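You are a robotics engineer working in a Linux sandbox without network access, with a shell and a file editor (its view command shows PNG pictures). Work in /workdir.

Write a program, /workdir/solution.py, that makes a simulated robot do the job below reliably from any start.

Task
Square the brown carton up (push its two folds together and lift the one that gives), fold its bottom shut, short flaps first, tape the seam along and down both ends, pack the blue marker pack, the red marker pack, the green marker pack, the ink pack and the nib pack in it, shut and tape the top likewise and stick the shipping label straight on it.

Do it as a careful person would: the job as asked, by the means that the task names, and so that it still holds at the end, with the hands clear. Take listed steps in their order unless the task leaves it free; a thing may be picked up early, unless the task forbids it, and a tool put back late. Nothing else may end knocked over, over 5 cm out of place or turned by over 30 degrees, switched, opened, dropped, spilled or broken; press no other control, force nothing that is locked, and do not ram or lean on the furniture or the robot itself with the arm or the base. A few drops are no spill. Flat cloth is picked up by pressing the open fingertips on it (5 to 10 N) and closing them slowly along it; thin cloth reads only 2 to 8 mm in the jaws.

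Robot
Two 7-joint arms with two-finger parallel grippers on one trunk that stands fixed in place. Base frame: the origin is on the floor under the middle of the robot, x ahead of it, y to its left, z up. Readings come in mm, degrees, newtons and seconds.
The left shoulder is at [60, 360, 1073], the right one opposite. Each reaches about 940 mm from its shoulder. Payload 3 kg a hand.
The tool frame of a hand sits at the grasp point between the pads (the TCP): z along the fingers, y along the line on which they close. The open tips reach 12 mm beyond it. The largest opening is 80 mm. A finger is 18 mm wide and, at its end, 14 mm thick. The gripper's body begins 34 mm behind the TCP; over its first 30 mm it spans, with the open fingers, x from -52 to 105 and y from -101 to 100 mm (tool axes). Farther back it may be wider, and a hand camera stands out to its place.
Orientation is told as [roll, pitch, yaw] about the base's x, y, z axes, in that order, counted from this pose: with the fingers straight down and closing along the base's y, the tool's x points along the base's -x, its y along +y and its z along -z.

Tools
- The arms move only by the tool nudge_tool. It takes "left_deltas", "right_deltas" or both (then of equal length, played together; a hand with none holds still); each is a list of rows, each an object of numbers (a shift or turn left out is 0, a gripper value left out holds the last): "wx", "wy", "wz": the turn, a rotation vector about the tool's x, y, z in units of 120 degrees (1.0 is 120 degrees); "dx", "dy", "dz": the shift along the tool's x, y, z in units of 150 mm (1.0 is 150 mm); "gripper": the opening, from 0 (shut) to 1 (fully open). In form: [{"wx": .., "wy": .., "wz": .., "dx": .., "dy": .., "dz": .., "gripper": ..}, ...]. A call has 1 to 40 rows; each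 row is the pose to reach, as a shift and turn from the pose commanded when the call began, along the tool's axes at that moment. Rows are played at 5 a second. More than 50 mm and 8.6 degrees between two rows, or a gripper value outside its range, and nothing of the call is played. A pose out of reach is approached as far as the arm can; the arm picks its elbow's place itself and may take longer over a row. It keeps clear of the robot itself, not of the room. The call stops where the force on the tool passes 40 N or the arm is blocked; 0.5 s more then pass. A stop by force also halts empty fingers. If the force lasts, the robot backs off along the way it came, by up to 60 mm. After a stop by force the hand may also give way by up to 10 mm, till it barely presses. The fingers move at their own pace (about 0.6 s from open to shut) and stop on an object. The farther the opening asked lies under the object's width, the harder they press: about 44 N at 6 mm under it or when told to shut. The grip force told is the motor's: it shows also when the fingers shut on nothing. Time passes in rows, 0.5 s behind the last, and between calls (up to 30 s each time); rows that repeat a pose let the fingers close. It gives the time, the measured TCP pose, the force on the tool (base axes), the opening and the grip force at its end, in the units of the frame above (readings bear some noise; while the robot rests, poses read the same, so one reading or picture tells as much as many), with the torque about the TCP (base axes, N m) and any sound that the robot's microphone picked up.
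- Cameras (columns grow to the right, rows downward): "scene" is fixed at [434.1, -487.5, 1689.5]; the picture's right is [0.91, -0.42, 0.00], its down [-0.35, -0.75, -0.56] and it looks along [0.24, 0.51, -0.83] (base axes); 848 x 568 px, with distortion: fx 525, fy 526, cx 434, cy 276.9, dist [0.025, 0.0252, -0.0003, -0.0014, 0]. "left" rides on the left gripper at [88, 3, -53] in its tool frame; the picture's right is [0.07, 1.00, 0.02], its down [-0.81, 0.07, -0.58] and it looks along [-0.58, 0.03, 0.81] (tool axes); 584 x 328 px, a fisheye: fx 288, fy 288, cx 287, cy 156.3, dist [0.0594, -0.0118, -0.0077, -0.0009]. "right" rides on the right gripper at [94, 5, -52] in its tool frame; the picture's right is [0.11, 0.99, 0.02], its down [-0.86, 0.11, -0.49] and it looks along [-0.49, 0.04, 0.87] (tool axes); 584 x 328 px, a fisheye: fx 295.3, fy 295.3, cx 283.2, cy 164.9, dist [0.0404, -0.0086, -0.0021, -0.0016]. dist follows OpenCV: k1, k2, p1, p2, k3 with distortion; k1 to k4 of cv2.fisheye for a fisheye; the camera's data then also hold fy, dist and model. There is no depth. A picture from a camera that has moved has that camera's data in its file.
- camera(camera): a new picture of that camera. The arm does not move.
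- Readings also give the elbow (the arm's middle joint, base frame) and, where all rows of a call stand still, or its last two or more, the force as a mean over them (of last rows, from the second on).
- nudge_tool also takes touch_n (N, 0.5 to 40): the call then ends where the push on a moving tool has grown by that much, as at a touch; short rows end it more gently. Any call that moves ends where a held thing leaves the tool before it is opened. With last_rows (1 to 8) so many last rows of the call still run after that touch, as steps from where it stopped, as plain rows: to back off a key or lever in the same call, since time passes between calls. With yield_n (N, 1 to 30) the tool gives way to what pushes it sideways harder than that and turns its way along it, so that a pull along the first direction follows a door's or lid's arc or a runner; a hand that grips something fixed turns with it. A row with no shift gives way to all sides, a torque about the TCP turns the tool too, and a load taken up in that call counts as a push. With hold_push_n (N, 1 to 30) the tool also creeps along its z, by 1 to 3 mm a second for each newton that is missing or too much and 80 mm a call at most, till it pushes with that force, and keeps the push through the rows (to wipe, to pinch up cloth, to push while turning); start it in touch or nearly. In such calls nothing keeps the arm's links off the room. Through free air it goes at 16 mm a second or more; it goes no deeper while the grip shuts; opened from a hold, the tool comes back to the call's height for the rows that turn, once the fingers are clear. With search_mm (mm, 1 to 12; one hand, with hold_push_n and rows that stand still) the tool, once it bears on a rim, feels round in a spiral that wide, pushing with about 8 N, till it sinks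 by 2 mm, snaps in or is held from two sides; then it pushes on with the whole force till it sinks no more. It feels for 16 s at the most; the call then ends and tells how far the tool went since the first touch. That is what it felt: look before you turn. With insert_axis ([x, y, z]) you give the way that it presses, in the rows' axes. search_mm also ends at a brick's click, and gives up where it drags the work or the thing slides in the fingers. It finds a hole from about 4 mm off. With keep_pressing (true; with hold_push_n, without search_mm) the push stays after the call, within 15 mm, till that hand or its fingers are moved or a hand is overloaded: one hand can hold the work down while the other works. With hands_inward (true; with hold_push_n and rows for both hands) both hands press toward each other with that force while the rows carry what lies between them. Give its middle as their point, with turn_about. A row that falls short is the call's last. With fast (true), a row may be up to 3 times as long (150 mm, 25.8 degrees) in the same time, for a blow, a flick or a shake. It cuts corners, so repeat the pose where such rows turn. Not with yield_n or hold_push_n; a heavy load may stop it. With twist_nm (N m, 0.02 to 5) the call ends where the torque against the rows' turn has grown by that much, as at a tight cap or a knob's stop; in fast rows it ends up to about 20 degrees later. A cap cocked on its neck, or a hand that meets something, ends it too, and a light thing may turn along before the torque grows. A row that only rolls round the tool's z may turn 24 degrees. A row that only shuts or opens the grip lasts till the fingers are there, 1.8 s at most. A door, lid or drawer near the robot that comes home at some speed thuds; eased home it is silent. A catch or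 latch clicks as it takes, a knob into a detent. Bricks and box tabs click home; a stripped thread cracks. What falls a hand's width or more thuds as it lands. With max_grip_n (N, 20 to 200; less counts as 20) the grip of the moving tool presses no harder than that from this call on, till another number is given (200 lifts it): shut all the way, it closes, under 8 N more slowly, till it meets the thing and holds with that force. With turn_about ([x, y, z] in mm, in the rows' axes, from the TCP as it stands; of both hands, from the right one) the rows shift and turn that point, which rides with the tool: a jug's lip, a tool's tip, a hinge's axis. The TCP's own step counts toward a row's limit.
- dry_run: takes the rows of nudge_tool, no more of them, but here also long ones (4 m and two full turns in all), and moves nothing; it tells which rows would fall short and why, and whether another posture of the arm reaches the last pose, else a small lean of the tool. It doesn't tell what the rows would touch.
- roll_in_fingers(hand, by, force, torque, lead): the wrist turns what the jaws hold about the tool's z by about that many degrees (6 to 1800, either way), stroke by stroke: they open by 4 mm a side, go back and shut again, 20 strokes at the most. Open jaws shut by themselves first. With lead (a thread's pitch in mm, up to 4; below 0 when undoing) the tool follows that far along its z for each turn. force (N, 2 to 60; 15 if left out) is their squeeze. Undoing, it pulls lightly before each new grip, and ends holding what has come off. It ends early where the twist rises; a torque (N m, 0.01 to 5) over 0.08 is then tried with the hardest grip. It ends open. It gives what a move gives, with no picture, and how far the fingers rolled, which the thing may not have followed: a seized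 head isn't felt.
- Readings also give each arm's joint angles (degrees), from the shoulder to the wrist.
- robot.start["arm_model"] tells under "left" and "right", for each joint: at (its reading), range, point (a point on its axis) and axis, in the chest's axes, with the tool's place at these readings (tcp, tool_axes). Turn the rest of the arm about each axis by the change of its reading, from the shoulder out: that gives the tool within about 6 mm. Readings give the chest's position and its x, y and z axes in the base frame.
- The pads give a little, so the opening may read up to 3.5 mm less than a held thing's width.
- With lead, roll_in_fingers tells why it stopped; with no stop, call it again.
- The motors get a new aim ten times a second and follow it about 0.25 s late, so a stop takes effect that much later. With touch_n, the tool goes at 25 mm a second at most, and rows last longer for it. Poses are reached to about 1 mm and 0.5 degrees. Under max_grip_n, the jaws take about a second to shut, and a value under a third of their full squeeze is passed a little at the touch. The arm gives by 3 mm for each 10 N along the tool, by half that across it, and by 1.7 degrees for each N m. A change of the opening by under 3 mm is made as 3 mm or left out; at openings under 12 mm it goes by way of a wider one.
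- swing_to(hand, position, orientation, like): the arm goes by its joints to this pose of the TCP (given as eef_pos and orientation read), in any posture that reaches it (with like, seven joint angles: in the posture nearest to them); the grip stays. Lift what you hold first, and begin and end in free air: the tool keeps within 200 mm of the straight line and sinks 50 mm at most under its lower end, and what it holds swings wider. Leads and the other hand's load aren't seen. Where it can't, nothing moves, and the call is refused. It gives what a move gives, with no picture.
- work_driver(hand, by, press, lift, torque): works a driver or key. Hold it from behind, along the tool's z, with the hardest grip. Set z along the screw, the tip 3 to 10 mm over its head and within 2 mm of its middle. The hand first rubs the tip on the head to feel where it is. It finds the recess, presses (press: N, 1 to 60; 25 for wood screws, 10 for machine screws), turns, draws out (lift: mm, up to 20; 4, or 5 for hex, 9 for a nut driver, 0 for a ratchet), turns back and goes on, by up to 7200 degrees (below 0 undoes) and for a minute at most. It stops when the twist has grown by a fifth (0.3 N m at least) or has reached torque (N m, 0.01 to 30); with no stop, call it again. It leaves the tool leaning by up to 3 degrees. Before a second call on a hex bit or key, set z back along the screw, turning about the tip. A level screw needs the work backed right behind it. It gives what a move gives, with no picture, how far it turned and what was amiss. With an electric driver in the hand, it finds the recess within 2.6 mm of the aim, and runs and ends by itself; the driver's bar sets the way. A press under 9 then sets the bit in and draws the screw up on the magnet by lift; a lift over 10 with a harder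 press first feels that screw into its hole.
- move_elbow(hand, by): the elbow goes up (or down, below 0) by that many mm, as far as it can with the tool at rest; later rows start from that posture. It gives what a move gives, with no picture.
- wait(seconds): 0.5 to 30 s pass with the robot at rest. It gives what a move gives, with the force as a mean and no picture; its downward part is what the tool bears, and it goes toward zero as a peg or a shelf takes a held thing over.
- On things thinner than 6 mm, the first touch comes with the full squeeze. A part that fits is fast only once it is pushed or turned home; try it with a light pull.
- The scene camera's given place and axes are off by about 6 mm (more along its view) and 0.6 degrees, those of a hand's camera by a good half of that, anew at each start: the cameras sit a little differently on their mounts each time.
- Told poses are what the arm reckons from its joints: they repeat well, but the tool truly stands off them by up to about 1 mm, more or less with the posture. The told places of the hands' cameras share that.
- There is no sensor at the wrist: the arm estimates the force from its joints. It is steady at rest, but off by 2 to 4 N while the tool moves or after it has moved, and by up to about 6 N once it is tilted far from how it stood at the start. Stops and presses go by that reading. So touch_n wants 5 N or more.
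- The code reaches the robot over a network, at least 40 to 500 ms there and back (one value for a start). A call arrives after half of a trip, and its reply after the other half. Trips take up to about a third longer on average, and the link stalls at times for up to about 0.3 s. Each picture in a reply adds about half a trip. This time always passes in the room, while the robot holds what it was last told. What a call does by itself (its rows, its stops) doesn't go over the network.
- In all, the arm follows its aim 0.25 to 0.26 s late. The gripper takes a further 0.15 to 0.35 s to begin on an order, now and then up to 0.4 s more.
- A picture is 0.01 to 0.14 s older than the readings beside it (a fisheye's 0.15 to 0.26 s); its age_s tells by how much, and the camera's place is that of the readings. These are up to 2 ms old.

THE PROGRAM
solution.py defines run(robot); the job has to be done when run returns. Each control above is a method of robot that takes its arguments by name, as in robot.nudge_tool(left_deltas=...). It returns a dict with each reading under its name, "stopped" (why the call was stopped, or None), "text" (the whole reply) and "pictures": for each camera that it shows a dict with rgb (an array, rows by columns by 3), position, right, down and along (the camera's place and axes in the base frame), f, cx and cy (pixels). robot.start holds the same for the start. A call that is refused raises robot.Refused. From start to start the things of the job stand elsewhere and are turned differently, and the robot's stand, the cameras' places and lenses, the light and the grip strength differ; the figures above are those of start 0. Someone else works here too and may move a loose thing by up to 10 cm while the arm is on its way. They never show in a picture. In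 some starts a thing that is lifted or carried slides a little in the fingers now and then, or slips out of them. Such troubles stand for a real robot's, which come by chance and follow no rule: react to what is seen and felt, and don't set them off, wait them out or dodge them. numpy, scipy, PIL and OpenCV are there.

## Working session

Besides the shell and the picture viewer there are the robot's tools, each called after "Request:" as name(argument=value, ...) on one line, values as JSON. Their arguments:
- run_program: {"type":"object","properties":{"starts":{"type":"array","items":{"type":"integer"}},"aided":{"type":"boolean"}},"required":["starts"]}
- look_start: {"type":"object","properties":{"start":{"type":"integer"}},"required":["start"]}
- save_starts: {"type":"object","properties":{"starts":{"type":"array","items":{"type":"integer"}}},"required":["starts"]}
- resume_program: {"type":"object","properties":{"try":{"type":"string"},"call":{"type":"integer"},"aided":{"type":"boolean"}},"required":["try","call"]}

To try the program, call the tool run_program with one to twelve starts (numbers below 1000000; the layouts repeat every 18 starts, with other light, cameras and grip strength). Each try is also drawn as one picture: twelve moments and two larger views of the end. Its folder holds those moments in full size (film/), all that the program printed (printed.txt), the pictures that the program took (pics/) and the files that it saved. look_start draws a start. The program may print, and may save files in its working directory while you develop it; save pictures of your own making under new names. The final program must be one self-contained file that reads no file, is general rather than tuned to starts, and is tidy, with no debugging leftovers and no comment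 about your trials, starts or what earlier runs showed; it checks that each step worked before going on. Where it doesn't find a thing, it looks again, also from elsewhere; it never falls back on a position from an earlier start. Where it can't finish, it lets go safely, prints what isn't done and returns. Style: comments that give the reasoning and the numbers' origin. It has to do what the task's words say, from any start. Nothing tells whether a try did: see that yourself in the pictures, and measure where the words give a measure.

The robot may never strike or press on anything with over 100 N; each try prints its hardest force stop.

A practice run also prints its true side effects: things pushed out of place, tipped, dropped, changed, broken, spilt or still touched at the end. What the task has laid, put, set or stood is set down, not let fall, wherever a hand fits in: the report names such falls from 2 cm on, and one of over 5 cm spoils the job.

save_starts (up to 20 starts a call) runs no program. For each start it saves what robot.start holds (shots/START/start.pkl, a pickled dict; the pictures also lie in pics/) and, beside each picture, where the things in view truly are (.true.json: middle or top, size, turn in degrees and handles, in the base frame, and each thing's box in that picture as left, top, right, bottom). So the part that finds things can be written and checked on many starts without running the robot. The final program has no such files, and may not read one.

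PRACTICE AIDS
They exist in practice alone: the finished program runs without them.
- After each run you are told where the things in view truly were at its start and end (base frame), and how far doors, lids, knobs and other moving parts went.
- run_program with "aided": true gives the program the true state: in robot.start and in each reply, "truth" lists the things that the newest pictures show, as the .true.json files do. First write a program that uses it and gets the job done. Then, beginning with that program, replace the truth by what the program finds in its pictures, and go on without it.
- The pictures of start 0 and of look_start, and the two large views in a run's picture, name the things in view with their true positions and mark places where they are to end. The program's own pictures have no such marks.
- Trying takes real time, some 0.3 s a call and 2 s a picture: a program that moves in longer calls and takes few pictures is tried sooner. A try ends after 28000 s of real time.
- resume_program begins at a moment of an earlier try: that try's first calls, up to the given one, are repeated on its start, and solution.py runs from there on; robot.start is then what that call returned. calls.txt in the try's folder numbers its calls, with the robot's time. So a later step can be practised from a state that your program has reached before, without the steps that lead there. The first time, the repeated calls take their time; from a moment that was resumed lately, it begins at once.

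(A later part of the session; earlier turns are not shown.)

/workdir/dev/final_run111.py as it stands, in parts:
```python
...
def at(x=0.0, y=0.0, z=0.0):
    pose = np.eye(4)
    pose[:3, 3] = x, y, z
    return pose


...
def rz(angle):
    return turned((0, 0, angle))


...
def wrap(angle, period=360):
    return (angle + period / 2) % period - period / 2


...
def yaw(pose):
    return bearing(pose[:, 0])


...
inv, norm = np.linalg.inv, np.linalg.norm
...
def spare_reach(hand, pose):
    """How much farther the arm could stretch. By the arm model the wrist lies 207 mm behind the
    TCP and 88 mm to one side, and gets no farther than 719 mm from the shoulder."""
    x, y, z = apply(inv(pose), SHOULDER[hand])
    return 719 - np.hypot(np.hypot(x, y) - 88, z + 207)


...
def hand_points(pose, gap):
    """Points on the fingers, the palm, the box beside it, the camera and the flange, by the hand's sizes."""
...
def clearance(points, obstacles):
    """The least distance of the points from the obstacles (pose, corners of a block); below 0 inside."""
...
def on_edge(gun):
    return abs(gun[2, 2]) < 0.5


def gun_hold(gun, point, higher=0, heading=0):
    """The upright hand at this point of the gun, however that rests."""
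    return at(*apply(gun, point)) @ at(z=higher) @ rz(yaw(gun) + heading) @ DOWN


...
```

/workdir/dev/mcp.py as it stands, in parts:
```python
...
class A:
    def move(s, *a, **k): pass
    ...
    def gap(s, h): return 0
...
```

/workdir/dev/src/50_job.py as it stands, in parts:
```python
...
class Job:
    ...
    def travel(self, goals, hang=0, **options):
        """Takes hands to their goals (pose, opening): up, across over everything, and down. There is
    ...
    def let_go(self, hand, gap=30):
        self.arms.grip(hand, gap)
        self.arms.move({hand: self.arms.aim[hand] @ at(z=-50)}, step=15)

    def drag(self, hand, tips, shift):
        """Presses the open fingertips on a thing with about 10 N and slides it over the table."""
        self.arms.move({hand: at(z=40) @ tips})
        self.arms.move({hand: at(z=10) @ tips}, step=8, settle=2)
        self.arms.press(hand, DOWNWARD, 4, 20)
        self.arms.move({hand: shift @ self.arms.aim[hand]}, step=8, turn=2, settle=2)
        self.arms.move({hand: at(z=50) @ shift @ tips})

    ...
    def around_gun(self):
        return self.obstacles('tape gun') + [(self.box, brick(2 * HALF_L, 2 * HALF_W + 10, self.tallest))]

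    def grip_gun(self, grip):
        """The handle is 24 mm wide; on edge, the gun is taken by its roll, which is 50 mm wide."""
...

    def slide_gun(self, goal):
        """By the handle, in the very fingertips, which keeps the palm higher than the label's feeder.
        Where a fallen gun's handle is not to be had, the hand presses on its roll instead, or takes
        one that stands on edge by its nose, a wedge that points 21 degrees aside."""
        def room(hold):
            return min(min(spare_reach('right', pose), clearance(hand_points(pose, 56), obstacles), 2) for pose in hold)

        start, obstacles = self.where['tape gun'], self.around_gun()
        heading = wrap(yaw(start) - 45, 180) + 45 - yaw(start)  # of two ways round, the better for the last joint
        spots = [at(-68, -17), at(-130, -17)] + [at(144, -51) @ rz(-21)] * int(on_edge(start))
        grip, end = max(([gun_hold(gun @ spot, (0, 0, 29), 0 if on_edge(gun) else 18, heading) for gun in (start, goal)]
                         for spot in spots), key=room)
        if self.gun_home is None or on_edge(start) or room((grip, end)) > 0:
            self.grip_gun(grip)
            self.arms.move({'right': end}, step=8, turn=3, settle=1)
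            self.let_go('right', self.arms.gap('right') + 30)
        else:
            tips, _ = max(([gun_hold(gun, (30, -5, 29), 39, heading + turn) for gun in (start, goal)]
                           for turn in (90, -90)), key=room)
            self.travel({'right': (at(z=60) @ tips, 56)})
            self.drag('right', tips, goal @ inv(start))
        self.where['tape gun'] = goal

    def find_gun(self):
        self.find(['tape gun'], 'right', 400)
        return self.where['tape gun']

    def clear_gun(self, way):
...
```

```bash
cd /workdir/dev && python3 - <<'E'
from ed import sub
s = open('src/50_job.py').read()
a = s.index('    def slide_gun'); b = s.index('    def find_gun')
new = '''    def slide_gun(self, goal):
        """By the handle, in the very fingertips, which keeps the palm higher than the label's feeder.
        Where a fallen gun's handle is not to be had, the hand presses on its roll instead, or takes
        one that stands on edge by its nose, a wedge that points 21 degrees aside."""
        def way(spot, higher, turn=0):
            return [gun_hold(gun @ spot, (0, 0, 29), higher, heading + turn) for gun in (start, goal)]

        def room(ends):
            return min(min(spare_reach('right', pose), clearance(hand_points(pose, 56), obstacles), 2) for pose in ends)

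        start, obstacles = self.where['tape gun'], self.around_gun()
        heading = wrap(yaw(start) - 45, 180) + 45 - yaw(start)  # of two ways round, the better for the last joint
        ways = [way(at(along, -17), 0 if on_edge(start) else 18) for along in (-68, -130)]
        if on_edge(start):
            ways.append(way(at(144, -51) @ rz(-21), 0))
        grip, end = max(ways, key=room)
        if self.gun_home is None or on_edge(start) or room((grip, end)) > 0:
            self.grip_gun(grip)
            self.arms.move({'right': end}, step=8, turn=3, settle=1)
            self.let_go('right', self.arms.gap('right') + 30)
        else:
            tips, _ = max((way(at(30, -5), 39, turn) for turn in (90, -90)), key=room)
            self.travel({'right': (at(z=60) @ tips, 56)})
            self.drag('right', tips, goal @ inv(start))
        self.where['tape gun'] = goal

'''
open('src/50_job.py', 'w').write(s[:a] + new + s[b:])
E
awk 'length>120' src/*.py; python3 build.py && python3 smoke.py 2>&1 | tail -3; cp final_run111.py ../solution.py; time python3 mcp.py 2 2>&1 | tail -25; cat plan.py | head -50
```

```text
== end call=634 t=0 real=24
[0, 1, 2, 3, 4, 5, 6, 7, 8, 9, 10, 11, 12, 13, 14, 15, 16, 17]
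36 trials; tight 2 under 1: 0 mean picks 6.94 undisturbed [5, 8, 6, 6, 7, 7, 7, 8, 7, 7, 8, 6, 6, 8, 7, 7, 7, 7] cpu 7.6
17 0  B6.1 R3.4 G6.0 i6.3 I6.3 n2.0 N6.3
17 1 r->[613. 192.  82.] B6.1 R6.0 G6.0 i6.3 I6.3 n2.0 N6.3
"""mock run of dev/sol.py on true layouts: least spare reach / clearance per step"""
import sys, pickle, json, numpy as np, cv2
import sol as S
from sol import *
from lay import things
import glob, os
def layout(n):
    global SC
    d = [d for d in sorted(glob.glob('/workdir/runs/*_start*')) if int(d.split('start')[-1]) % 18 == n % 18 and os.path.exists(d + '/state1.pkl')][-1]
    j = pickle.load(open(d + '/state1.pkl', 'rb'))[1]['job']; SC = j['scale']
    return pickle.load(open(f'/workdir/shots/{n}/start.pkl', 'rb')), j['table'], dict(j['where'], **{'flat carton': j['box']}), j['edge']
NE = near_edge
def stack():
    f = sys._getframe(1); o = []
    while f:
        if isinstance(f.f_locals.get('self'), Job): o.append(f)
        f = f.f_back
    return o
class R:
    class Refused(Exception): pass
    def __init__(s, st): s.start = st; s.r = dict(st); s.r['text'] = 'heard: rip, snap'; s.r['stopped'] = None; s.p = {h: at(*st[h + '_eef_pos']) @ DOWN for h in SIDE}; s.low = {}; s.near = {}
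    def put(s, h, P):
        s.p[h] = P; s.r[h + '_eef_pos'] = list(place(P)); s.r[h + '_orientation'] = list(Rotation.from_matrix((P @ DOWN)[:3, :3]).as_euler('xyz', degrees=True))
    def check(s, h, P, gap):
        fs = stack(); names = [f.f_code.co_name for f in fs]; job = fs[0].f_locals['self']; key = h[0] + ':' + f'{names[0]}{fs[0].f_lineno}' + ('<' + names[1] if names[0] in ('travel', 'roll', 'let_go', 'pinch') else '')
        s.low[key] = min(s.low.get(key, 999), spare_reach(h, P))
        but = ['tape gun'] * any('gun' in n or n == 'tape' for n in names) + [f.f_locals['name'] for f in fs if 'name' in f.f_locals] + ['label'] * ('take_label' in names)
        if job.where: s.near[key] = min(s.near.get(key, 999), clearance(hand_points(P, gap), job.obstacles(*but)))
    def nudge_tool(s, **k):
        fs = stack(); names = [f.f_code.co_name for f in fs]; w = next((f.f_locals['self'].size(f.f_locals['name'])[1] for f in fs if f.f_code.co_name == 'pick'), 0)
        for h in SIDE:
            if h + '_deltas' in k:
                for d in k[h + '_deltas']:
                    if 'gripper' in d:
                        held = w or (3.2 if 'pinch' in names else 22 if 'grip_gun' in names else 0.3 * ('take_label' in names))
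                        s.r[h + '_finger_gap'] = max(80 * d['gripper'], held); s.r[h + '_grip_force'] = 40 * (d['gripper'] == 0)
                    P = s.p[h] @ at(d['dx'] * 150, d['dy'] * 150, d['dz'] * 150) @ turned([d[c] * 120 for c in ('wx', 'wy', 'wz')]); s.check(h, P, s.r[h + '_finger_gap'])
                s.put(h, P)
        return dict(s.r)
    def swing_to(s, hand, position, orientation, like):
        P = at(*position); P[:3, :3] = Rotation.from_euler('xyz', orientation, degrees=True).as_matrix(); s.put(hand, P @ DOWN); s.r[hand + '_joint angles'] = like; return dict(s.r)
    def camera(s, camera): return dict(s.r)
S.fit = lambda v, c, shape, g, sp: (np.r_[0, 0, SC] if sp[-1] == 0.04 else g, 0.9)
S.mount_errors = lambda *a: {h: at() for h in SIDE}; S.near_edge = lambda *a: E; S.bare_places = lambda *a: 0; S.showing = lambda *a: -1
S.Eyes.shoot = lambda s, h, t: type('V', (), dict(hand=h, pose=at()))
def locate(job, views, n, around=None):
    if sys._getframe(1).f_code.co_name == 'pack': return job.box
    return job.where.get(n, job.box if n == 'flat carton' and job.box is not None else W[n])
S.Job.locate = locate; S.Arms.press = lambda s, h, d, k, m: s.move({h: at(z=-10 * (m == 25)) @ s.aim[h]}); S.Job.meet_end = lambda s, e, h, l: (s.roll((e * 131, h, l)), e * 115)[1]
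_sp = Job.shift_pack; S.Job.shift_pack = lambda s, n, k: (SH.append(n[0]), _sp(s, n, k))
real	2m21.798s
user	4m33.686s
sys	0m0.147s
```

```bash
cd /workdir/dev && python3 build.py final && cp ../solution.py final_run117.py && rm -rf src_117 && cp -r src src_117 && wc -l ../solution.py && grep -c "SPY\|pickle\|open(" ../solution.py; python3 -m pyflakes ../solution.py 2>&1 | head
```

```text
1713 ../solution.py
0
python3.13: No module named pyflakes
```

Request:
run_program(starts=[218,219,220,221,222,223,224,225,226,227,228,229])

```text
start 218: the program ran to its end; ended at 1197 s after 625 calls; force stops 0; side effects: none; picture: runs/117_start218/film.png
truly, at the start (base frame, mm): marker pack middle [580.0, 375.0, 742.0], turned -95.0 degrees; brown carton inside top [631.0, 177.0, 810.0], turned -99.0 degrees; marker pack middle [666.0, 399.0, 742.0], turned -91.0 degrees; marker pack middle [743.0, 391.0, 742.0], turned -98.0 degrees; ink pack middle [826.0, 455.0, 751.0], turned -98.0 degrees; nib pack middle [887.0, 314.0, 751.0], turned -62.0 degrees; shipping label middle [828.0, -337.0, 807.0], turned -87.0 degrees; brown carton right bottom flap middle [563.0, 1.0, 736.0], turned to -0.0 degrees (shut 90.0, open 0.0); brown carton back bottom flap middle [564.0, 36.0, 742.0], turned to 0.0 degrees (shut 90.0, open 0.0); brown carton right wall middle [647.0, -13.0, 736.0], turned to 2.0 degrees (shut 90.0, open 0.0); brown carton back wall middle [652.0, 22.0, 742.0], turned to 178.0 degrees (shut 90.0, open 0.0); brown carton right top flap middle [731.0, -25.0, 736.0], turned to -0.0 degrees (shut 90.0, open 0.0); brown carton front bottom flap middle [587.0, 184.0, 733.0], turned to 0.0 degrees (shut 90.0, open 0.0); brown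 carton back top flap middle [740.0, 9.0, 742.0], turned to 0.0 degrees (shut 90.0, open 0.0); brown carton left bottom flap middle [597.0, 218.0, 740.0], turned to 0.0 degrees (shut 90.0, open 0.0); red tape gun middle [743.0, -207.0, 760.0], turned 15.0 degrees
truly, at the end (base frame, mm): brown carton middle [661.0, -51.0, 784.0], turned 165.0 degrees; shipping label middle [672.0, -9.0, 836.0], turned -106.0 degrees
truly, parts that move: brown carton right bottom flap turns from 90 (shut) to 0 (open) degrees: -0 at the start, -0 to 109.5 on the way, 89.7 at the end; brown carton back bottom flap turns from 90 (shut) to 0 (open) degrees: 0 at the start, -2.3 to 90.3 on the way, 90 at the end; brown carton right wall turns from 90 (shut) to 0 (open) degrees: 2 at the start, 2 to 135 on the way, 89.9 at the end; brown carton back wall turns from 90 (shut) to 0 (open) degrees: 178 at the start, 45 to 178 on the way, 90.1 at the end; brown carton right top flap turns from 90 (shut) to 0 (open) degrees: -0 at the start, -0 to 101.9 on the way, 89.9 at the end; brown carton front bottom flap turns from 90 (shut) to 0 (open) degrees: 0 at the start, -1.9 to 90.3 on the way, 90 at the end; brown carton back top flap turns from 90 (shut) to 0 (open) degrees: 0 at the start, -103.9 to 90.3 on the way, 90.2 at the end; brown carton left bottom flap turns from 90 (shut) to 0 (open) degrees: 0 at the start, 0 to 108.5 on the way, 89.7 at the end

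start 219: the program ran to its end; ended at 2059 s after 1058 calls; force stops 0; side effects: none; picture: runs/117_start219/film.png
truly, at the start (base frame, mm): brown carton middle [716.0, 184.0, 734.0], turned -79.0 degrees; marker pack middle [692.0, 416.0, 743.0], turned 86.0 degrees; brown carton inside top [672.0, 175.0, 811.0], turned -79.0 degrees; marker pack middle [795.0, 394.0, 743.0], turned 87.0 degrees; marker pack middle [594.0, 438.0, 743.0], turned -84.0 degrees; ink pack middle [865.0, 401.0, 751.0], turned 88.0 degrees; nib pack middle [723.0, 552.0, 751.0], turned 121.0 degrees; shipping label middle [790.0, -374.0, 807.0], turned -77.0 degrees; brown carton back bottom flap middle [659.0, 19.0, 743.0], turned to 0.0 degrees (shut 90.0, open 0.0); brown carton right bottom flap middle [669.0, -14.0, 736.0], turned to -0.0 degrees (shut 90.0, open 0.0); brown carton front bottom flap middle [629.0, 166.0, 734.0], turned to 0.0 degrees (shut 90.0, open 0.0); brown carton back wall middle [746.0, 37.0, 743.0], turned to 178.0 degrees (shut 90.0, open 0.0); brown carton left bottom flap middle [626.0, 201.0, 740.0], turned to 0.0 degrees (shut 90.0, open 0.0); red tape gun middle [787.0, -216.0, 761.0], turned 36.0 degrees; brown carton left wall middle [709.0, 218.0, 740.0], turned to 2.0 degrees (shut 90.0, open 0.0); brown carton back top flap middle [833.0, 55.0, 743.0], turned to 0.0 degrees (shut 90.0, open 0.0)
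truly, at the end (base frame, mm): brown carton middle [664.0, -3.0, 785.0], turned 166.0 degrees; shipping label middle [673.0, 37.0, 837.0], turned -104.0 degrees; brown carton right top flap middle [612.0, 89.0, 831.0], turned to 89.9 degrees (shut 90.0, open 0.0); brown carton right wall middle [575.0, 99.0, 785.0], turned to 89.9 degrees (shut 90.0, open 0.0)
truly, parts that move: brown carton back bottom flap turns from 90 (shut) to 0 (open) degrees: 0 at the start, -2.3 to 90.3 on the way, 90 at the end; brown carton right bottom flap turns from 90 (shut) to 0 (open) degrees: -0 at the start, -0 to 106.9 on the way, 89.7 at the end; brown carton front bottom flap turns from 90 (shut) to 0 (open) degrees: 0 at the start, -1 to 90.3 on the way, 90 at the end; brown carton back wall turns from 90 (shut) to 0 (open) degrees: 178 at the start, 45 to 178 on the way, 90.1 at the end; brown carton left bottom flap turns from 90 (shut) to 0 (open) degrees: 0 at the start, 0 to 107.4 on the way, 89.7 at the end; brown carton left wall turns from 90 (shut) to 0 (open) degrees: 2 at the start, 2 to 135 on the way, 89.9 at the end; brown carton back top flap turns from 90 (shut) to 0 (open) degrees: 0 at the start, -104.6 to 90.3 on the way, 90.2 at the end; brown carton left top flap turns from 90 (shut) to 0 (open) degrees: 0 at the start, -5.9 to 101.4 on the way, 89.9 at the end
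packing the ink pack: the fingers missed the ink pack
taping the top: the tape has a gap
taping the top: the tape has a gap
taping the top: the tape has a gap
taping the top: the tape has a gap

start 220: the program ran to its end; ended at 1317 s after 655 calls; force stops 0; side effects: none; picture: runs/117_start220/film.png
truly, at the start (base frame, mm): brown carton middle [697.0, 52.0, 742.0], turned -89.0 degrees; marker pack middle [607.0, 320.0, 751.0], turned -87.0 degrees; brown carton inside top [652.0, 51.0, 818.0], turned -89.0 degrees; marker pack middle [704.0, 295.0, 751.0], turned -83.0 degrees; marker pack middle [810.0, 298.0, 751.0], turned -82.0 degrees; ink pack middle [891.0, 335.0, 760.0], turned -71.0 degrees; nib pack middle [883.0, 190.0, 760.0], turned -96.0 degrees; shipping label middle [764.0, -461.0, 815.0], turned -95.0 degrees; brown carton back bottom flap middle [611.0, -100.0, 751.0], turned to 0.0 degrees (shut 90.0, open 0.0); brown carton back wall middle [700.0, -98.0, 751.0], turned to 178.0 degrees (shut 90.0, open 0.0); brown carton back top flap middle [789.0, -96.0, 751.0], turned to 0.0 degrees (shut 90.0, open 0.0); brown carton front bottom flap middle [608.0, 50.0, 742.0], turned to 0.0 degrees (shut 90.0, open 0.0); red tape gun middle [710.0, -316.0, 769.0], turned 1.0 degrees; brown carton left bottom flap middle [611.0, 86.0, 748.0], turned to 0.0 degrees (shut 90.0, open 0.0); brown carton left wall middle [696.0, 87.0, 748.0], turned to 2.0 degrees (shut 90.0, open 0.0); brown carton front top flap middle [786.0, 54.0, 742.0], turned to 0.0 degrees (shut 90.0, open 0.0)
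truly, at the end (base frame, mm): brown carton middle [652.0, -132.0, 792.0], turned 165.0 degrees; shipping label middle [662.0, -90.0, 845.0], turned -105.0 degrees; red tape gun middle [711.0, -316.0, 769.0], turned 0.0 degrees; brown carton front top flap middle [662.0, -95.0, 843.0], turned to 90.2 degrees (shut 90.0, open 0.0)
truly, parts that move: brown carton back bottom flap turns from 90 (shut) to 0 (open) degrees: 0 at the start, -2.4 to 90.3 on the way, 90 at the end; brown carton back wall turns from 90 (shut) to 0 (open) degrees: 178 at the start, 45 to 178 on the way, 90.1 at the end; brown carton back top flap turns from 90 (shut) to 0 (open) degrees: 0 at the start, -103.9 to 90.3 on the way, 90.2 at the end; brown carton front bottom flap turns from 90 (shut) to 0 (open) degrees: 0 at the start, -1.6 to 90.3 on the way, 90 at the end; brown carton left bottom flap turns from 90 (shut) to 0 (open) degrees: 0 at the start, 0 to 107.4 on the way, 89.7 at the end; brown carton left wall turns from 90 (shut) to 0 (open) degrees: 2 at the start, 2 to 135 on the way, 89.9 at the end; brown carton front top flap turns from 90 (shut) to 0 (open) degrees: 0 at the start, -101.4 to 90.3 on the way, 90.2 at the end; brown carton left top flap turns from 90 (shut) to 0 (open) degrees: 0 at the start, -5.8 to 102.7 on the way, 89.9 at the end

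start 221: the program ran to its end; ended at 1526 s after 692 calls; force stops 0; side effects: marker pack was let fall 3 cm into its place; picture: runs/117_start221/film.png
truly, at the start (base frame, mm): brown carton middle [690.0, 107.0, 749.0], turned -98.0 degrees; marker pack middle [828.0, 333.0, 757.0], turned -93.0 degrees; brown carton inside top [645.0, 113.0, 825.0], turned -98.0 degrees; marker pack middle [618.0, 335.0, 757.0], turned -88.0 degrees; marker pack middle [745.0, 371.0, 757.0], turned -100.0 degrees; ink pack middle [923.0, 249.0, 766.0], turned -83.0 degrees; nib pack middle [921.0, 399.0, 766.0], turned -67.0 degrees; shipping label middle [695.0, -436.0, 822.0], turned -65.0 degrees; red tape gun middle [749.0, -257.0, 776.0], turned -29.0 degrees; brown carton right bottom flap middle [579.0, -64.0, 751.0], turned to -0.0 degrees (shut 90.0, open 0.0); brown carton back wall middle [668.0, -41.0, 758.0], turned to 178.0 degrees (shut 90.0, open 0.0); brown carton back bottom flap middle [581.0, -29.0, 758.0], turned to 0.0 degrees (shut 90.0, open 0.0); brown carton back top flap middle [756.0, -54.0, 758.0], turned to 0.0 degrees (shut 90.0, open 0.0); label feeder middle [718.0, -425.0, 784.0], turned -65.0 degrees; brown carton left bottom flap middle [611.0, 154.0, 755.0], turned to 0.0 degrees (shut 90.0, open 0.0); brown carton front bottom flap middle [602.0, 120.0, 749.0], turned to 0.0 degrees (shut 90.0, open 0.0)
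truly, at the end (base frame, mm): brown carton middle [660.0, -52.0, 799.0], turned 165.0 degrees; shipping label middle [670.0, -10.0, 852.0], turned -106.0 degrees; label feeder middle [718.0, -425.0, 784.0], turned -65.0 degrees
truly, parts that move: brown carton right bottom flap turns from 90 (shut) to 0 (open) degrees: -0 at the start, -0 to 107.7 on the way, 89.7 at the end; brown carton back wall turns from 90 (shut) to 0 (open) degrees: 178 at the start, 45 to 178 on the way, 90.1 at the end; brown carton back bottom flap turns from 90 (shut) to 0 (open) degrees: 0 at the start, -2.3 to 90 on the way, 90 at the end; brown carton back top flap turns from 90 (shut) to 0 (open) degrees: 0 at the start, -103.5 to 90.3 on the way, 90.2 at the end; brown carton left bottom flap turns from 90 (shut) to 0 (open) degrees: 0 at the start, 0 to 107 on the way, 89.7 at the end; brown carton front bottom flap turns from 90 (shut) to 0 (open) degrees: 0 at the start, -1.4 to 90 on the way, 90 at the end; brown carton left wall turns from 90 (shut) to 0 (open) degrees: 2 at the start, 2 to 135 on the way, 89.9 at the end; brown carton left top flap turns from 90 (shut) to 0 (open) degrees: 0 at the start, -5.9 to 103.7 on the way, 89.9 at the end

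start 222: the program ran to its end; ended at 1416 s after 679 calls; force stops 0; side effects: none; picture: runs/117_start222/film.png
truly, at the start (base frame, mm): brown carton middle [697.0, 68.0, 746.0], turned -93.0 degrees; marker pack middle [612.0, 304.0, 755.0], turned -94.0 degrees; brown carton inside top [652.0, 70.0, 822.0], turned -93.0 degrees; marker pack middle [799.0, 295.0, 755.0], turned -76.0 degrees; marker pack middle [705.0, 258.0, 755.0], turned -105.0 degrees; ink pack middle [911.0, 237.0, 764.0], turned -113.0 degrees; nib pack middle [862.0, 393.0, 764.0], turned -84.0 degrees; shipping label middle [869.0, -442.0, 819.0], turned -85.0 degrees; red tape gun middle [691.0, -283.0, 773.0], turned -8.0 degrees; brown carton back wall middle [690.0, -82.0, 755.0], turned to 178.0 degrees (shut 90.0, open 0.0); brown carton back bottom flap middle [601.0, -78.0, 755.0], turned to 0.0 degrees (shut 90.0, open 0.0); brown carton back top flap middle [779.0, -86.0, 755.0], turned to 0.0 degrees (shut 90.0, open 0.0); brown carton left bottom flap middle [613.0, 107.0, 752.0], turned to 0.0 degrees (shut 90.0, open 0.0); brown carton front bottom flap middle [608.0, 72.0, 746.0], turned to 0.0 degrees (shut 90.0, open 0.0); brown carton front top flap middle [785.0, 64.0, 746.0], turned to 0.0 degrees (shut 90.0, open 0.0); brown carton left wall middle [698.0, 103.0, 752.0], turned to 2.0 degrees (shut 90.0, open 0.0)
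truly, at the end (base frame, mm): brown carton middle [650.0, -121.0, 796.0], turned 165.0 degrees; shipping label middle [661.0, -80.0, 849.0], turned -105.0 degrees; red tape gun middle [702.0, -287.0, 773.0], turned -8.0 degrees; brown carton front top flap middle [660.0, -85.0, 847.0], turned to 90.2 degrees (shut 90.0, open 0.0)
truly, parts that move: brown carton back wall turns from 90 (shut) to 0 (open) degrees: 178 at the start, 45 to 178 on the way, 90.1 at the end; brown carton back bottom flap turns from 90 (shut) to 0 (open) degrees: 0 at the start, -2.3 to 90.3 on the way, 90 at the end; brown carton back top flap turns from 90 (shut) to 0 (open) degrees: 0 at the start, -103.5 to 90.3 on the way, 90.2 at the end; brown carton left bottom flap turns from 90 (shut) to 0 (open) degrees: 0 at the start, 0 to 108.7 on the way, 89.7 at the end; brown carton front bottom flap turns from 90 (shut) to 0 (open) degrees: 0 at the start, -2 to 90.3 on the way, 90 at the end; brown carton front top flap turns from 90 (shut) to 0 (open) degrees: 0 at the start, -101.6 to 90.3 on the way, 90.2 at the end; brown carton left wall turns from 90 (shut) to 0 (open) degrees: 2 at the start, 2 to 135 on the way, 89.9 at the end; brown carton left top flap turns from 90 (shut) to 0 (open) degrees: 0 at the start, -5.7 to 102.9 on the way, 89.9 at the end

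start 223: the program ran to its end; ended at 1332 s after 672 calls; force stops 0; side effects: none; picture: runs/117_start223/film.png
truly, at the start (base frame, mm): brown carton middle [632.0, 143.0, 746.0], turned -90.0 degrees; marker pack middle [700.0, 346.0, 754.0], turned -96.0 degrees; brown carton inside top [588.0, 143.0, 823.0], turned -90.0 degrees; marker pack middle [783.0, 331.0, 754.0], turned 99.0 degrees; marker pack middle [598.0, 386.0, 754.0], turned 112.0 degrees; ink pack middle [895.0, 289.0, 763.0], turned -88.0 degrees; nib pack middle [840.0, 429.0, 763.0], turned -94.0 degrees; shipping label middle [726.0, -420.0, 819.0], turned -119.0 degrees; brown carton back bottom flap middle [544.0, -7.0, 755.0], turned to 0.0 degrees (shut 90.0, open 0.0); brown carton back wall middle [633.0, -7.0, 755.0], turned to 178.0 degrees (shut 90.0, open 0.0); brown carton back top flap middle [722.0, -7.0, 755.0], turned to 0.0 degrees (shut 90.0, open 0.0); red tape gun middle [774.0, -241.0, 773.0], turned -26.0 degrees; brown carton front bottom flap middle [544.0, 143.0, 746.0], turned to 0.0 degrees (shut 90.0, open 0.0); brown carton left bottom flap middle [547.0, 178.0, 752.0], turned to 0.0 degrees (shut 90.0, open 0.0); brown carton left wall middle [632.0, 178.0, 752.0], turned to 2.0 degrees (shut 90.0, open 0.0); brown carton front top flap middle [721.0, 143.0, 746.0], turned to 0.0 degrees (shut 90.0, open 0.0)
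truly, at the end (base frame, mm): brown carton middle [652.0, -42.0, 797.0], turned 165.0 degrees; shipping label middle [661.0, 2.0, 849.0], turned -106.0 degrees; label feeder middle [748.0, -433.0, 782.0], turned -119.0 degrees; brown carton right top flap middle [601.0, 52.0, 843.0], turned to 89.9 degrees (shut 90.0, open 0.0)
truly, parts that move: brown carton back bottom flap turns from 90 (shut) to 0 (open) degrees: 0 at the start, -2.3 to 90.3 on the way, 90 at the end; brown carton back wall turns from 90 (shut) to 0 (open) degrees: 178 at the start, 45 to 178 on the way, 90.2 at the end; brown carton back top flap turns from 90 (shut) to 0 (open) degrees: 0 at the start, -103.7 to 90.3 on the way, 90.2 at the end; brown carton front bottom flap turns from 90 (shut) to 0 (open) degrees: 0 at the start, -1.2 to 90.3 on the way, 90 at the end; brown carton left bottom flap turns from 90 (shut) to 0 (open) degrees: 0 at the start, 0 to 108.3 on the way, 89.7 at the end; brown carton left wall turns from 90 (shut) to 0 (open) degrees: 2 at the start, 2 to 135 on the way, 89.8 at the end; brown carton front top flap turns from 90 (shut) to 0 (open) degrees: 0 at the start, -100.9 to 90.3 on the way, 90.2 at the end; brown carton left top flap turns from 90 (shut) to 0 (open) degrees: 0 at the start, -5.8 to 101.6 on the way, 89.9 at the end

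start 224: the program ran to its end; ended at 1518 s after 652 calls; force stops 0; side effects: none; picture: runs/117_start224/film.png
truly, at the start (base frame, mm): marker pack middle [567.0, 442.0, 750.0], turned -90.0 degrees; brown carton inside top [685.0, 209.0, 817.0], turned -95.0 degrees; marker pack middle [650.0, 443.0, 750.0], turned -94.0 degrees; marker pack middle [728.0, 463.0, 750.0], turned -95.0 degrees; ink pack middle [863.0, 496.0, 758.0], turned -85.0 degrees; nib pack middle [883.0, 367.0, 758.0], turned -44.0 degrees; shipping label middle [859.0, -283.0, 814.0], turned -84.0 degrees; brown carton back bottom flap middle [627.0, 64.0, 750.0], turned to 0.0 degrees (shut 90.0, open 0.0); brown carton right bottom flap middle [628.0, 28.0, 743.0], turned to -0.0 degrees (shut 90.0, open 0.0); brown carton back wall middle [716.0, 56.0, 750.0], turned to 178.0 degrees (shut 90.0, open 0.0); brown carton right wall middle [713.0, 21.0, 743.0], turned to 2.0 degrees (shut 90.0, open 0.0); brown carton back top flap middle [804.0, 48.0, 750.0], turned to 0.0 degrees (shut 90.0, open 0.0); brown carton right top flap middle [797.0, 13.0, 743.0], turned to -0.0 degrees (shut 90.0, open 0.0); brown carton front bottom flap middle [640.0, 213.0, 740.0], turned to 0.0 degrees (shut 90.0, open 0.0); red tape gun middle [772.0, -168.0, 768.0], turned 19.0 degrees; brown carton left bottom flap middle [647.0, 248.0, 747.0], turned to 0.0 degrees (shut 90.0, open 0.0)
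truly, at the end (base frame, mm): brown carton middle [671.0, -24.0, 865.0], turned -15.0 degrees; marker pack middle [567.0, 442.0, 750.0], turned -90.0 degrees; brown carton inside top [691.0, 50.0, 910.0], turned -15.0 degrees; marker pack middle [650.0, 443.0, 750.0], turned -94.0 degrees; marker pack middle [728.0, 463.0, 750.0], turned -95.0 degrees; ink pack middle [863.0, 496.0, 758.0], turned -85.0 degrees; nib pack middle [883.0, 367.0, 758.0], turned -44.0 degrees; shipping label middle [859.0, -283.0, 814.0], turned -84.0 degrees; brown carton left bottom flap middle [620.0, 69.0, 912.0], turned to 89.7 degrees (shut 90.0, open 0.0); brown carton left wall middle [583.0, 79.0, 865.0], turned to 89.9 degrees (shut 90.0, open 0.0); brown carton back bottom flap middle [701.0, 88.0, 916.0], turned to 90.0 degrees (shut 90.0, open 0.0); brown carton back wall middle [710.0, 125.0, 865.0], turned to 90.1 degrees (shut 90.0, open 0.0)
truly, parts that move: brown carton back bottom flap turns from 90 (shut) to 0 (open) degrees: 0 at the start, -2.3 to 90.2 on the way, 90 at the end; brown carton right bottom flap turns from 90 (shut) to 0 (open) degrees: -0 at the start, -0 to 107.4 on the way, 89.7 at the end; brown carton back wall turns from 90 (shut) to 0 (open) degrees: 178 at the start, 45 to 178 on the way, 90.1 at the end; brown carton right wall turns from 90 (shut) to 0 (open) degrees: 2 at the start, 2 to 135 on the way, 89.9 at the end; brown carton back top flap turns from 90 (shut) to 0 (open) degrees: 0 at the start, 0 to 1.3 on the way, 1.3 at the end; brown carton right top flap turns from 90 (shut) to 0 (open) degrees: -0 at the start, -0 to -0 on the way, 0 at the end; brown carton front bottom flap turns from 90 (shut) to 0 (open) degrees: 0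 at the start, -1 to 90 on the way, 89.9 at the end; brown carton left bottom flap turns from 90 (shut) to 0 (open) degrees: 0 at the start, 0 to 109.1 on the way, 89.7 at the end
taping the bottom: the tape has a gap
taping the bottom: the tape has a gap
taping the bottom: the tape has a gap
taping the bottom: the tape has a gap
taping the bottom: the tape has a gap
taping the bottom: the tape has a gap
not done: taping the bottom, tipping the carton, standing the carton on its bottom, folding the long top flaps out, packing the blue marker pack, packing the red marker pack, packing the green marker pack, packing the ink pack, packing the nib pack, folding the short top flaps, folding the long top flaps, turning the top seam to the robot, taping the top, sliding the tape gun to where it lay, laying the label on, pressing the label down, taking the hands away

start 225: the program ran to its end; ended at 1496 s after 712 calls; force stops 0; side effects: none; picture: runs/117_start225/film.png
truly, at the start (base frame, mm): brown carton middle [740.0, 90.0, 752.0], turned -98.0 degrees; marker pack middle [784.0, 337.0, 761.0], turned 95.0 degrees; brown carton inside top [696.0, 96.0, 828.0], turned -98.0 degrees; marker pack middle [607.0, 333.0, 761.0], turned 88.0 degrees; marker pack middle [702.0, 336.0, 761.0], turned -83.0 degrees; ink pack middle [881.0, 258.0, 770.0], turned -89.0 degrees; nib pack middle [921.0, 356.0, 770.0], turned -112.0 degrees; shipping label middle [777.0, -445.0, 825.0], turned -103.0 degrees; red tape gun middle [739.0, -280.0, 779.0], turned 22.0 degrees; brown carton right bottom flap middle [631.0, -82.0, 754.0], turned to -0.0 degrees (shut 90.0, open 0.0); brown carton right wall middle [715.0, -93.0, 754.0], turned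 to 2.0 degrees (shut 90.0, open 0.0); brown carton back bottom flap middle [632.0, -46.0, 761.0], turned to 0.0 degrees (shut 90.0, open 0.0); brown carton back wall middle [720.0, -58.0, 761.0], turned to 178.0 degrees (shut 90.0, open 0.0); brown carton back top flap middle [808.0, -70.0, 761.0], turned to 0.0 degrees (shut 90.0, open 0.0); brown carton front bottom flap middle [652.0, 102.0, 752.0], turned to 0.0 degrees (shut 90.0, open 0.0); label feeder middle [802.0, -451.0, 787.0], turned -103.0 degrees
truly, at the end (base frame, mm): brown carton middle [648.0, -112.0, 802.0], turned 164.0 degrees; shipping label middle [658.0, -71.0, 855.0], turned -106.0 degrees; brown carton front top flap middle [659.0, -75.0, 853.0], turned to 90.2 degrees (shut 90.0, open 0.0)
truly, parts that move: brown carton right bottom flap turns from 90 (shut) to 0 (open) degrees: -0 at the start, -0 to 108.9 on the way, 89.7 at the end; brown carton right wall turns from 90 (shut) to 0 (open) degrees: 2 at the start, 2 to 135 on the way, 89.9 at the end; brown carton back bottom flap turns from 90 (shut) to 0 (open) degrees: 0 at the start, -2.3 to 90.3 on the way, 90 at the end; brown carton back wall turns from 90 (shut) to 0 (open) degrees: 178 at the start, 45 to 178 on the way, 90.1 at the end; brown carton back top flap turns from 90 (shut) to 0 (open) degrees: 0 at the start, -104 to 90.3 on the way, 90.2 at the end; brown carton front bottom flap turns from 90 (shut) to 0 (open) degrees: 0 at the start, -0.9 to 90.2 on the way, 90 at the end; brown carton left bottom flap turns from 90 (shut) to 0 (open) degrees: 0 at the start, 0 to 107.8 on the way, 89.7 at the end; brown carton left wall turns from 90 (shut) to 0 (open) degrees: 2 at the start, 2 to 135 on the way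, 89.9 at the end

start 226: the program ran to its end; ended at 1430 s after 735 calls; force stops 0; side effects: none; picture: runs/117_start226/film.png
truly, at the start (base frame, mm): brown carton middle [673.0, 153.0, 732.0], turned -84.0 degrees; marker pack middle [665.0, 398.0, 742.0], turned -103.0 degrees; brown carton inside top [628.0, 149.0, 809.0], turned -84.0 degrees; marker pack middle [765.0, 377.0, 742.0], turned -108.0 degrees; marker pack middle [846.0, 228.0, 742.0], turned -100.0 degrees; ink pack middle [938.0, 300.0, 752.0], turned -54.0 degrees; nib pack middle [903.0, 444.0, 752.0], turned -56.0 degrees; shipping label middle [754.0, -399.0, 806.0], turned -61.0 degrees; brown carton back bottom flap middle [599.0, -5.0, 741.0], turned to 0.0 degrees (shut 90.0, open 0.0); brown carton right bottom flap middle [607.0, -39.0, 735.0], turned to -0.0 degrees (shut 90.0, open 0.0); brown carton front bottom flap middle [584.0, 144.0, 732.0], turned to 0.0 degrees (shut 90.0, open 0.0); brown carton left bottom flap middle [585.0, 180.0, 739.0], turned to 0.0 degrees (shut 90.0, open 0.0); brown carton back wall middle [688.0, 4.0, 741.0], turned to 178.0 degrees (shut 90.0, open 0.0); brown carton right wall middle [691.0, -31.0, 735.0], turned to 2.0 degrees (shut 90.0, open 0.0); brown carton left wall middle [669.0, 188.0, 739.0], turned to 2.0 degrees (shut 90.0, open 0.0)
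truly, at the end (base frame, mm): brown carton middle [672.0, -22.0, 783.0], turned 165.0 degrees; shipping label middle [680.0, 19.0, 835.0], turned -106.0 degrees; brown carton right top flap middle [620.0, 71.0, 830.0], turned to 89.9 degrees (shut 90.0, open 0.0)
truly, parts that move: brown carton back bottom flap turns from 90 (shut) to 0 (open) degrees: 0 at the start, -2.4 to 90.3 on the way, 90 at the end; brown carton right bottom flap turns from 90 (shut) to 0 (open) degrees: -0 at the start, -0 to 109.1 on the way, 89.7 at the end; brown carton front bottom flap turns from 90 (shut) to 0 (open) degrees: 0 at the start, -0.7 to 90.3 on the way, 90 at the end; brown carton left bottom flap turns from 90 (shut) to 0 (open) degrees: 0 at the start, 0 to 107.9 on the way, 89.7 at the end; brown carton back wall turns from 90 (shut) to 0 (open) degrees: 178 at the start, 45 to 178 on the way, 90.1 at the end; brown carton right wall turns from 90 (shut) to 0 (open) degrees: 2 at the start, 2 to 135 on the way, 89.9 at the end; brown carton left wall turns from 90 (shut) to 0 (open) degrees: 2 at the start, 2 to 135 on the way, 89.9 at the end; brown carton right top flap turns from 90 (shut) to 0 (open) degrees: -0 at the start, -0 to 104.1 on the way, 89.9 at the end
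packing the green marker pack: the fingers missed the green marker pack

start 227: the program ran to its end; ended at 1283 s after 684 calls; force stops 0; side effects: none; picture: runs/117_start227/film.png
truly, at the start (base frame, mm): brown carton middle [721.0, 151.0, 737.0], turned -91.0 degrees; marker pack middle [566.0, 394.0, 747.0], turned -75.0 degrees; brown carton inside top [676.0, 152.0, 814.0], turned -91.0 degrees; marker pack middle [656.0, 381.0, 747.0], turned -65.0 degrees; marker pack middle [742.0, 391.0, 747.0], turned -65.0 degrees; ink pack middle [817.0, 465.0, 756.0], turned -73.0 degrees; nib pack middle [842.0, 364.0, 756.0], turned -78.0 degrees; shipping label middle [829.0, -339.0, 811.0], turned -86.0 degrees; brown carton back bottom flap middle [629.0, 3.0, 746.0], turned to 0.0 degrees (shut 90.0, open 0.0); brown carton right bottom flap middle [632.0, -32.0, 740.0], turned to -0.0 degrees (shut 90.0, open 0.0); brown carton left bottom flap middle [637.0, 188.0, 744.0], turned to 0.0 degrees (shut 90.0, open 0.0); brown carton right wall middle [717.0, -34.0, 740.0], turned to 2.0 degrees (shut 90.0, open 0.0); brown carton back wall middle [717.0, 1.0, 746.0], turned to 178.0 degrees (shut 90.0, open 0.0); brown carton front bottom flap middle [632.0, 153.0, 737.0], turned to 0.0 degrees (shut 90.0, open 0.0); red tape gun middle [719.0, -207.0, 765.0], turned 5.0 degrees; brown carton left wall middle [722.0, 186.0, 744.0], turned to 2.0 degrees (shut 90.0, open 0.0)
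truly, at the end (base frame, mm): brown carton middle [659.0, -51.0, 788.0], turned 165.0 degrees; shipping label middle [670.0, -10.0, 841.0], turned -106.0 degrees
truly, parts that move: brown carton back bottom flap turns from 90 (shut) to 0 (open) degrees: 0 at the start, -2.2 to 90.3 on the way, 90 at the end; brown carton right bottom flap turns from 90 (shut) to 0 (open) degrees: -0 at the start, -0 to 106.4 on the way, 89.7 at the end; brown carton left bottom flap turns from 90 (shut) to 0 (open) degrees: 0 at the start, 0 to 108.1 on the way, 89.7 at the end; brown carton right wall turns from 90 (shut) to 0 (open) degrees: 2 at the start, 2 to 135 on the way, 89.9 at the end; brown carton back wall turns from 90 (shut) to 0 (open) degrees: 178 at the start, 45 to 178 on the way, 90.1 at the end; brown carton front bottom flap turns from 90 (shut) to 0 (open) degrees: 0 at the start, -1.1 to 90.3 on the way, 90 at the end; brown carton left wall turns from 90 (shut) to 0 (open) degrees: 2 at the start, 2 to 135 on the way, 89.9 at the end; brown carton left top flap turns from 90 (shut) to 0 (open) degrees: 0 at the start, -5.7 to 101.3 on the way, 89.9 at the end

start 228: the program ran to its end; ended at 1527 s after 676 calls; force stops 0; side effects: none; picture: runs/117_start228/film.png
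truly, at the start (base frame, mm): brown carton middle [661.0, 133.0, 746.0], turned -86.0 degrees; marker pack middle [753.0, 382.0, 756.0], turned 70.0 degrees; brown carton inside top [617.0, 130.0, 823.0], turned -86.0 degrees; marker pack middle [585.0, 426.0, 756.0], turned 69.0 degrees; marker pack middle [672.0, 425.0, 756.0], turned -99.0 degrees; ink pack middle [823.0, 225.0, 765.0], turned -84.0 degrees; nib pack middle [860.0, 462.0, 765.0], turned -77.0 degrees; shipping label middle [772.0, -357.0, 819.0], turned -113.0 degrees; brown carton right bottom flap middle [589.0, -57.0, 749.0], turned to -0.0 degrees (shut 90.0, open 0.0); brown carton back bottom flap middle [583.0, -23.0, 755.0], turned to 0.0 degrees (shut 90.0, open 0.0); brown carton right wall middle [674.0, -52.0, 749.0], turned to 2.0 degrees (shut 90.0, open 0.0); brown carton back wall middle [672.0, -17.0, 755.0], turned to 178.0 degrees (shut 90.0, open 0.0); red tape gun middle [711.0, -193.0, 773.0], turned 6.0 degrees; brown carton front bottom flap middle [573.0, 127.0, 746.0], turned to 0.0 degrees (shut 90.0, open 0.0); brown carton back top flap middle [760.0, -11.0, 755.0], turned to 0.0 degrees (shut 90.0, open 0.0); brown carton left bottom flap middle [574.0, 162.0, 753.0], turned to 0.0 degrees (shut 90.0, open 0.0)
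truly, at the end (base frame, mm): brown carton middle [657.0, -42.0, 797.0], turned 165.0 degrees; shipping label middle [668.0, -1.0, 849.0], turned -106.0 degrees
truly, parts that move: brown carton right bottom flap turns from 90 (shut) to 0 (open) degrees: -0 at the start, -0 to 108 on the way, 89.7 at the end; brown carton back bottom flap turns from 90 (shut) to 0 (open) degrees: 0 at the start, -2.2 to 90.1 on the way, 90 at the end; brown carton right wall turns from 90 (shut) to 0 (open) degrees: 2 at the start, 2 to 135 on the way, 89.9 at the end; brown carton back wall turns from 90 (shut) to 0 (open) degrees: 178 at the start, 45 to 178 on the way, 90.1 at the end; brown carton front bottom flap turns from 90 (shut) to 0 (open) degrees: 0 at the start, -2.1 to 90.1 on the way, 90 at the end; brown carton back top flap turns from 90 (shut) to 0 (open) degrees: 0 at the start, -104.5 to 90.3 on the way, 90.2 at the end; brown carton left bottom flap turns from 90 (shut) to 0 (open) degrees: 0 at the start, 0 to 109.7 on the way, 89.7 at the end; brown carton left wall turns from 90 (shut) to 0 (open) degrees: 2 at the start, 2 to 135 on the way, 89.9 at the end
packing the ink pack: the arm stopped (stopped in row 4 (left hand): the held thing left the tool; the commanded pose is now the measured one)

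start 229: the program ran to its end; ended at 1604 s after 750 calls; force stops 0; side effects: none; picture: runs/117_start229/film.png
truly, at the start (base frame, mm): brown carton middle [665.0, 105.0, 733.0], turned -71.0 degrees; marker pack middle [777.0, 362.0, 742.0], turned 91.0 degrees; brown carton inside top [623.0, 90.0, 810.0], turned -71.0 degrees; marker pack middle [700.0, 341.0, 742.0], turned -83.0 degrees; marker pack middle [622.0, 376.0, 742.0], turned 94.0 degrees; ink pack middle [940.0, 374.0, 750.0], turned -127.0 degrees; nib pack middle [845.0, 386.0, 750.0], turned -80.0 degrees; shipping label middle [762.0, -413.0, 807.0], turned -93.0 degrees; brown carton back bottom flap middle [629.0, -66.0, 742.0], turned to 0.0 degrees (shut 90.0, open 0.0); red tape gun middle [732.0, -240.0, 761.0], turned 41.0 degrees; brown carton back wall middle [713.0, -37.0, 742.0], turned to 178.0 degrees (shut 90.0, open 0.0); brown carton front bottom flap middle [581.0, 76.0, 733.0], turned to 0.0 degrees (shut 90.0, open 0.0); brown carton back top flap middle [797.0, -9.0, 742.0], turned to 0.0 degrees (shut 90.0, open 0.0); brown carton left bottom flap middle [573.0, 110.0, 740.0], turned to 0.0 degrees (shut 90.0, open 0.0); brown carton left wall middle [653.0, 138.0, 740.0], turned to 2.0 degrees (shut 90.0, open 0.0); brown carton front top flap middle [749.0, 133.0, 733.0], turned to 0.0 degrees (shut 90.0, open 0.0)
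truly, at the end (base frame, mm): brown carton middle [660.0, -41.0, 784.0], turned 165.0 degrees; shipping label middle [670.0, 0.0, 837.0], turned -105.0 degrees
truly, parts that move: brown carton back bottom flap turns from 90 (shut) to 0 (open) degrees: 0 at the start, -2.3 to 90.1 on the way, 90 at the end; brown carton back wall turns from 90 (shut) to 0 (open) degrees: 178 at the start, 45 to 178 on the way, 90.2 at the end; brown carton front bottom flap turns from 90 (shut) to 0 (open) degrees: 0 at the start, -0.2 to 90 on the way, 90 at the end; brown carton back top flap turns from 90 (shut) to 0 (open) degrees: 0 at the start, -104.3 to 90.3 on the way, 90.2 at the end; brown carton left bottom flap turns from 90 (shut) to 0 (open) degrees: 0 at the start, 0 to 108.7 on the way, 89.7 at the end; brown carton left wall turns from 90 (shut) to 0 (open) degrees: 2 at the start, 2 to 135 on the way, 89.8 at the end; brown carton front top flap turns from 90 (shut) to 0 (open) degrees: 0 at the start, -101.8 to 90.3 on the way, 90.2 at the end; brown carton left top flap turns from 90 (shut) to 0 (open) degrees: 0 at the start, -5.8 to 101.8 on the way, 89.9 at the end
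packing the blue marker pack: the arm stopped (stopped in row 8 (left hand): the force on the tool changed by as much as was asked; the commanded pose now lies on the row's line, as far along as the tool got)
```

```bash
cd /workdir/dev; grep -n "def bare_places" -A48 src/30_vision.py; cat chk.py
```

```text
204:def bare_places(views, lid):
205-    """Counts the places along the seam and 50 mm down both ends that look no different from the card
206-    beside them. The 48 mm tape is more orange, or paler where it glares, by 15 % at least. lid lies in
207-    the middle of the top."""
208-    end = HALF_L + CARD / 2
209-    places = [lid @ at(along) for along in np.linspace(-102, 102, 12)]
210-    places += [lid @ at(s * end, 0, -down) @ ry(s * 90) for s in (1, -1) for down in (12, 30, 48)]
211-    patches = [sheet(range(-4, 5), np.r_[-far:-near, near:far], 0) for near, far in ((7, 16), (32, 42))]
212-
213-    def taped(view, spot):
214-        inside, beside = (view.sample(view.rgb, apply(spot, patch)).mean((0, 1)) + 0.05 for patch in patches)
215-        facing = apply(inv(spot), place(view.pose))[2] > 0
216-        in_sight = facing and all(view.sample(view.clear, apply(spot, patch)).all() for patch in patches)
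217-        return in_sight and norm(np.log(inside / beside)) > 0.15
218-
219-    return sum(not any(taped(view, spot) for view in views) for spot in places)
220-
221-
222-class Eyes:
223-    """The two hands' cameras, with the errors of their mounts once the survey has found them."""
224-
225-    def __init__(self, robot, arms):
226-        self.robot, self.arms = robot, arms
227-        self.mount = {hand: inv(arms.pose(hand)) @ camera_pose(robot.start['pictures'][hand]) for hand in SIDE}
228-        self.error = {hand: at() for hand in SIDE}
229-
230-    def viewpoint(self, hand, attitude, target, distance):
231-        """The hand's pose, turned as given, from which its camera looks at target."""
232-        return drawn_in(hand, at(*target - apply(attitude @ self.mount[hand], (0, 0, distance))) @ attitude)
233-
234-    def shoot(self, hand, table):
235-        view = View(hand, self.robot.camera(camera=hand)['pictures'][hand], self.arms.pose(hand), self.arms.gap(hand))
236-        view.pose = view.pose @ self.error[hand]
237-        view.balance(table)
238-        return view
"""chk.py RUN [starts]: per start bottom tape x2, contents, top tape x2, label"""
import sys, glob, json, numpy as np, cv2
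import sol as S
from sol import *
run = sys.argv[1]; dirs = sorted(glob.glob(f'/workdir/runs/{run}_*'))
if sys.argv[2:]: dirs = [d for d in dirs if d.split('start')[-1] in sys.argv[2:]]
rows = []
for d in dirs:
    P = {f[:-5]: camera_pose(json.load(open(f))) for f in sorted(glob.glob(d + '/pics/*_left.json'), key=lambda f: int(f.split('/')[-1].split('_')[0]))}
    names = list(P); mount = inv(DOWN) @ P[names[0]]
    def like(att, tol): return [n for n in names if norm(turn_of(inv(att @ mount) @ P[n])) < tol]
    tape = like(rz(-15) @ ry(-12) @ DOWN, 7); inside = like(rz(-75) @ ry(22) @ DOWN, 3)
    nxt = lambda n: n.rsplit('/', 1)[0] + '/%03d_right' % (int(n.split('/')[-1].split('_')[0]) + 1)
    zs = [P[n][2, 3] for n in tape]; bottom = [n for n, z in zip(tape, zs) if z > max(zs) - 30][-1]
    def im(n, w):
        a = cv2.imread(n + '.png'); h = min(int(w * 0.78), 328); a = a[164 - h // 2:164 + h // 2, 292 - w // 2:292 + w // 2]
        return cv2.resize(np.clip(a * 1.35, 0, 255).astype(np.uint8), (256, 200), interpolation=cv2.INTER_AREA if w > 256 else cv2.INTER_CUBIC)
    row = np.hstack([im(bottom, 420), im(nxt(bottom), 420), im(inside[-1], 220), im(tape[-1], 420), im(nxt(tape[-1]), 420), im(names[-1], 220)])
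    cv2.putText(row, d.split('start')[-1] + f' ({len(tape)})', (2, 16), 0, 0.55, (0, 255, 255), 2); rows.append(row)
for k in range(0, len(rows), 5): cv2.imwrite(f'/workdir/tmp/c{k // 5}.png', np.vstack(rows[k:k + 5]))
```

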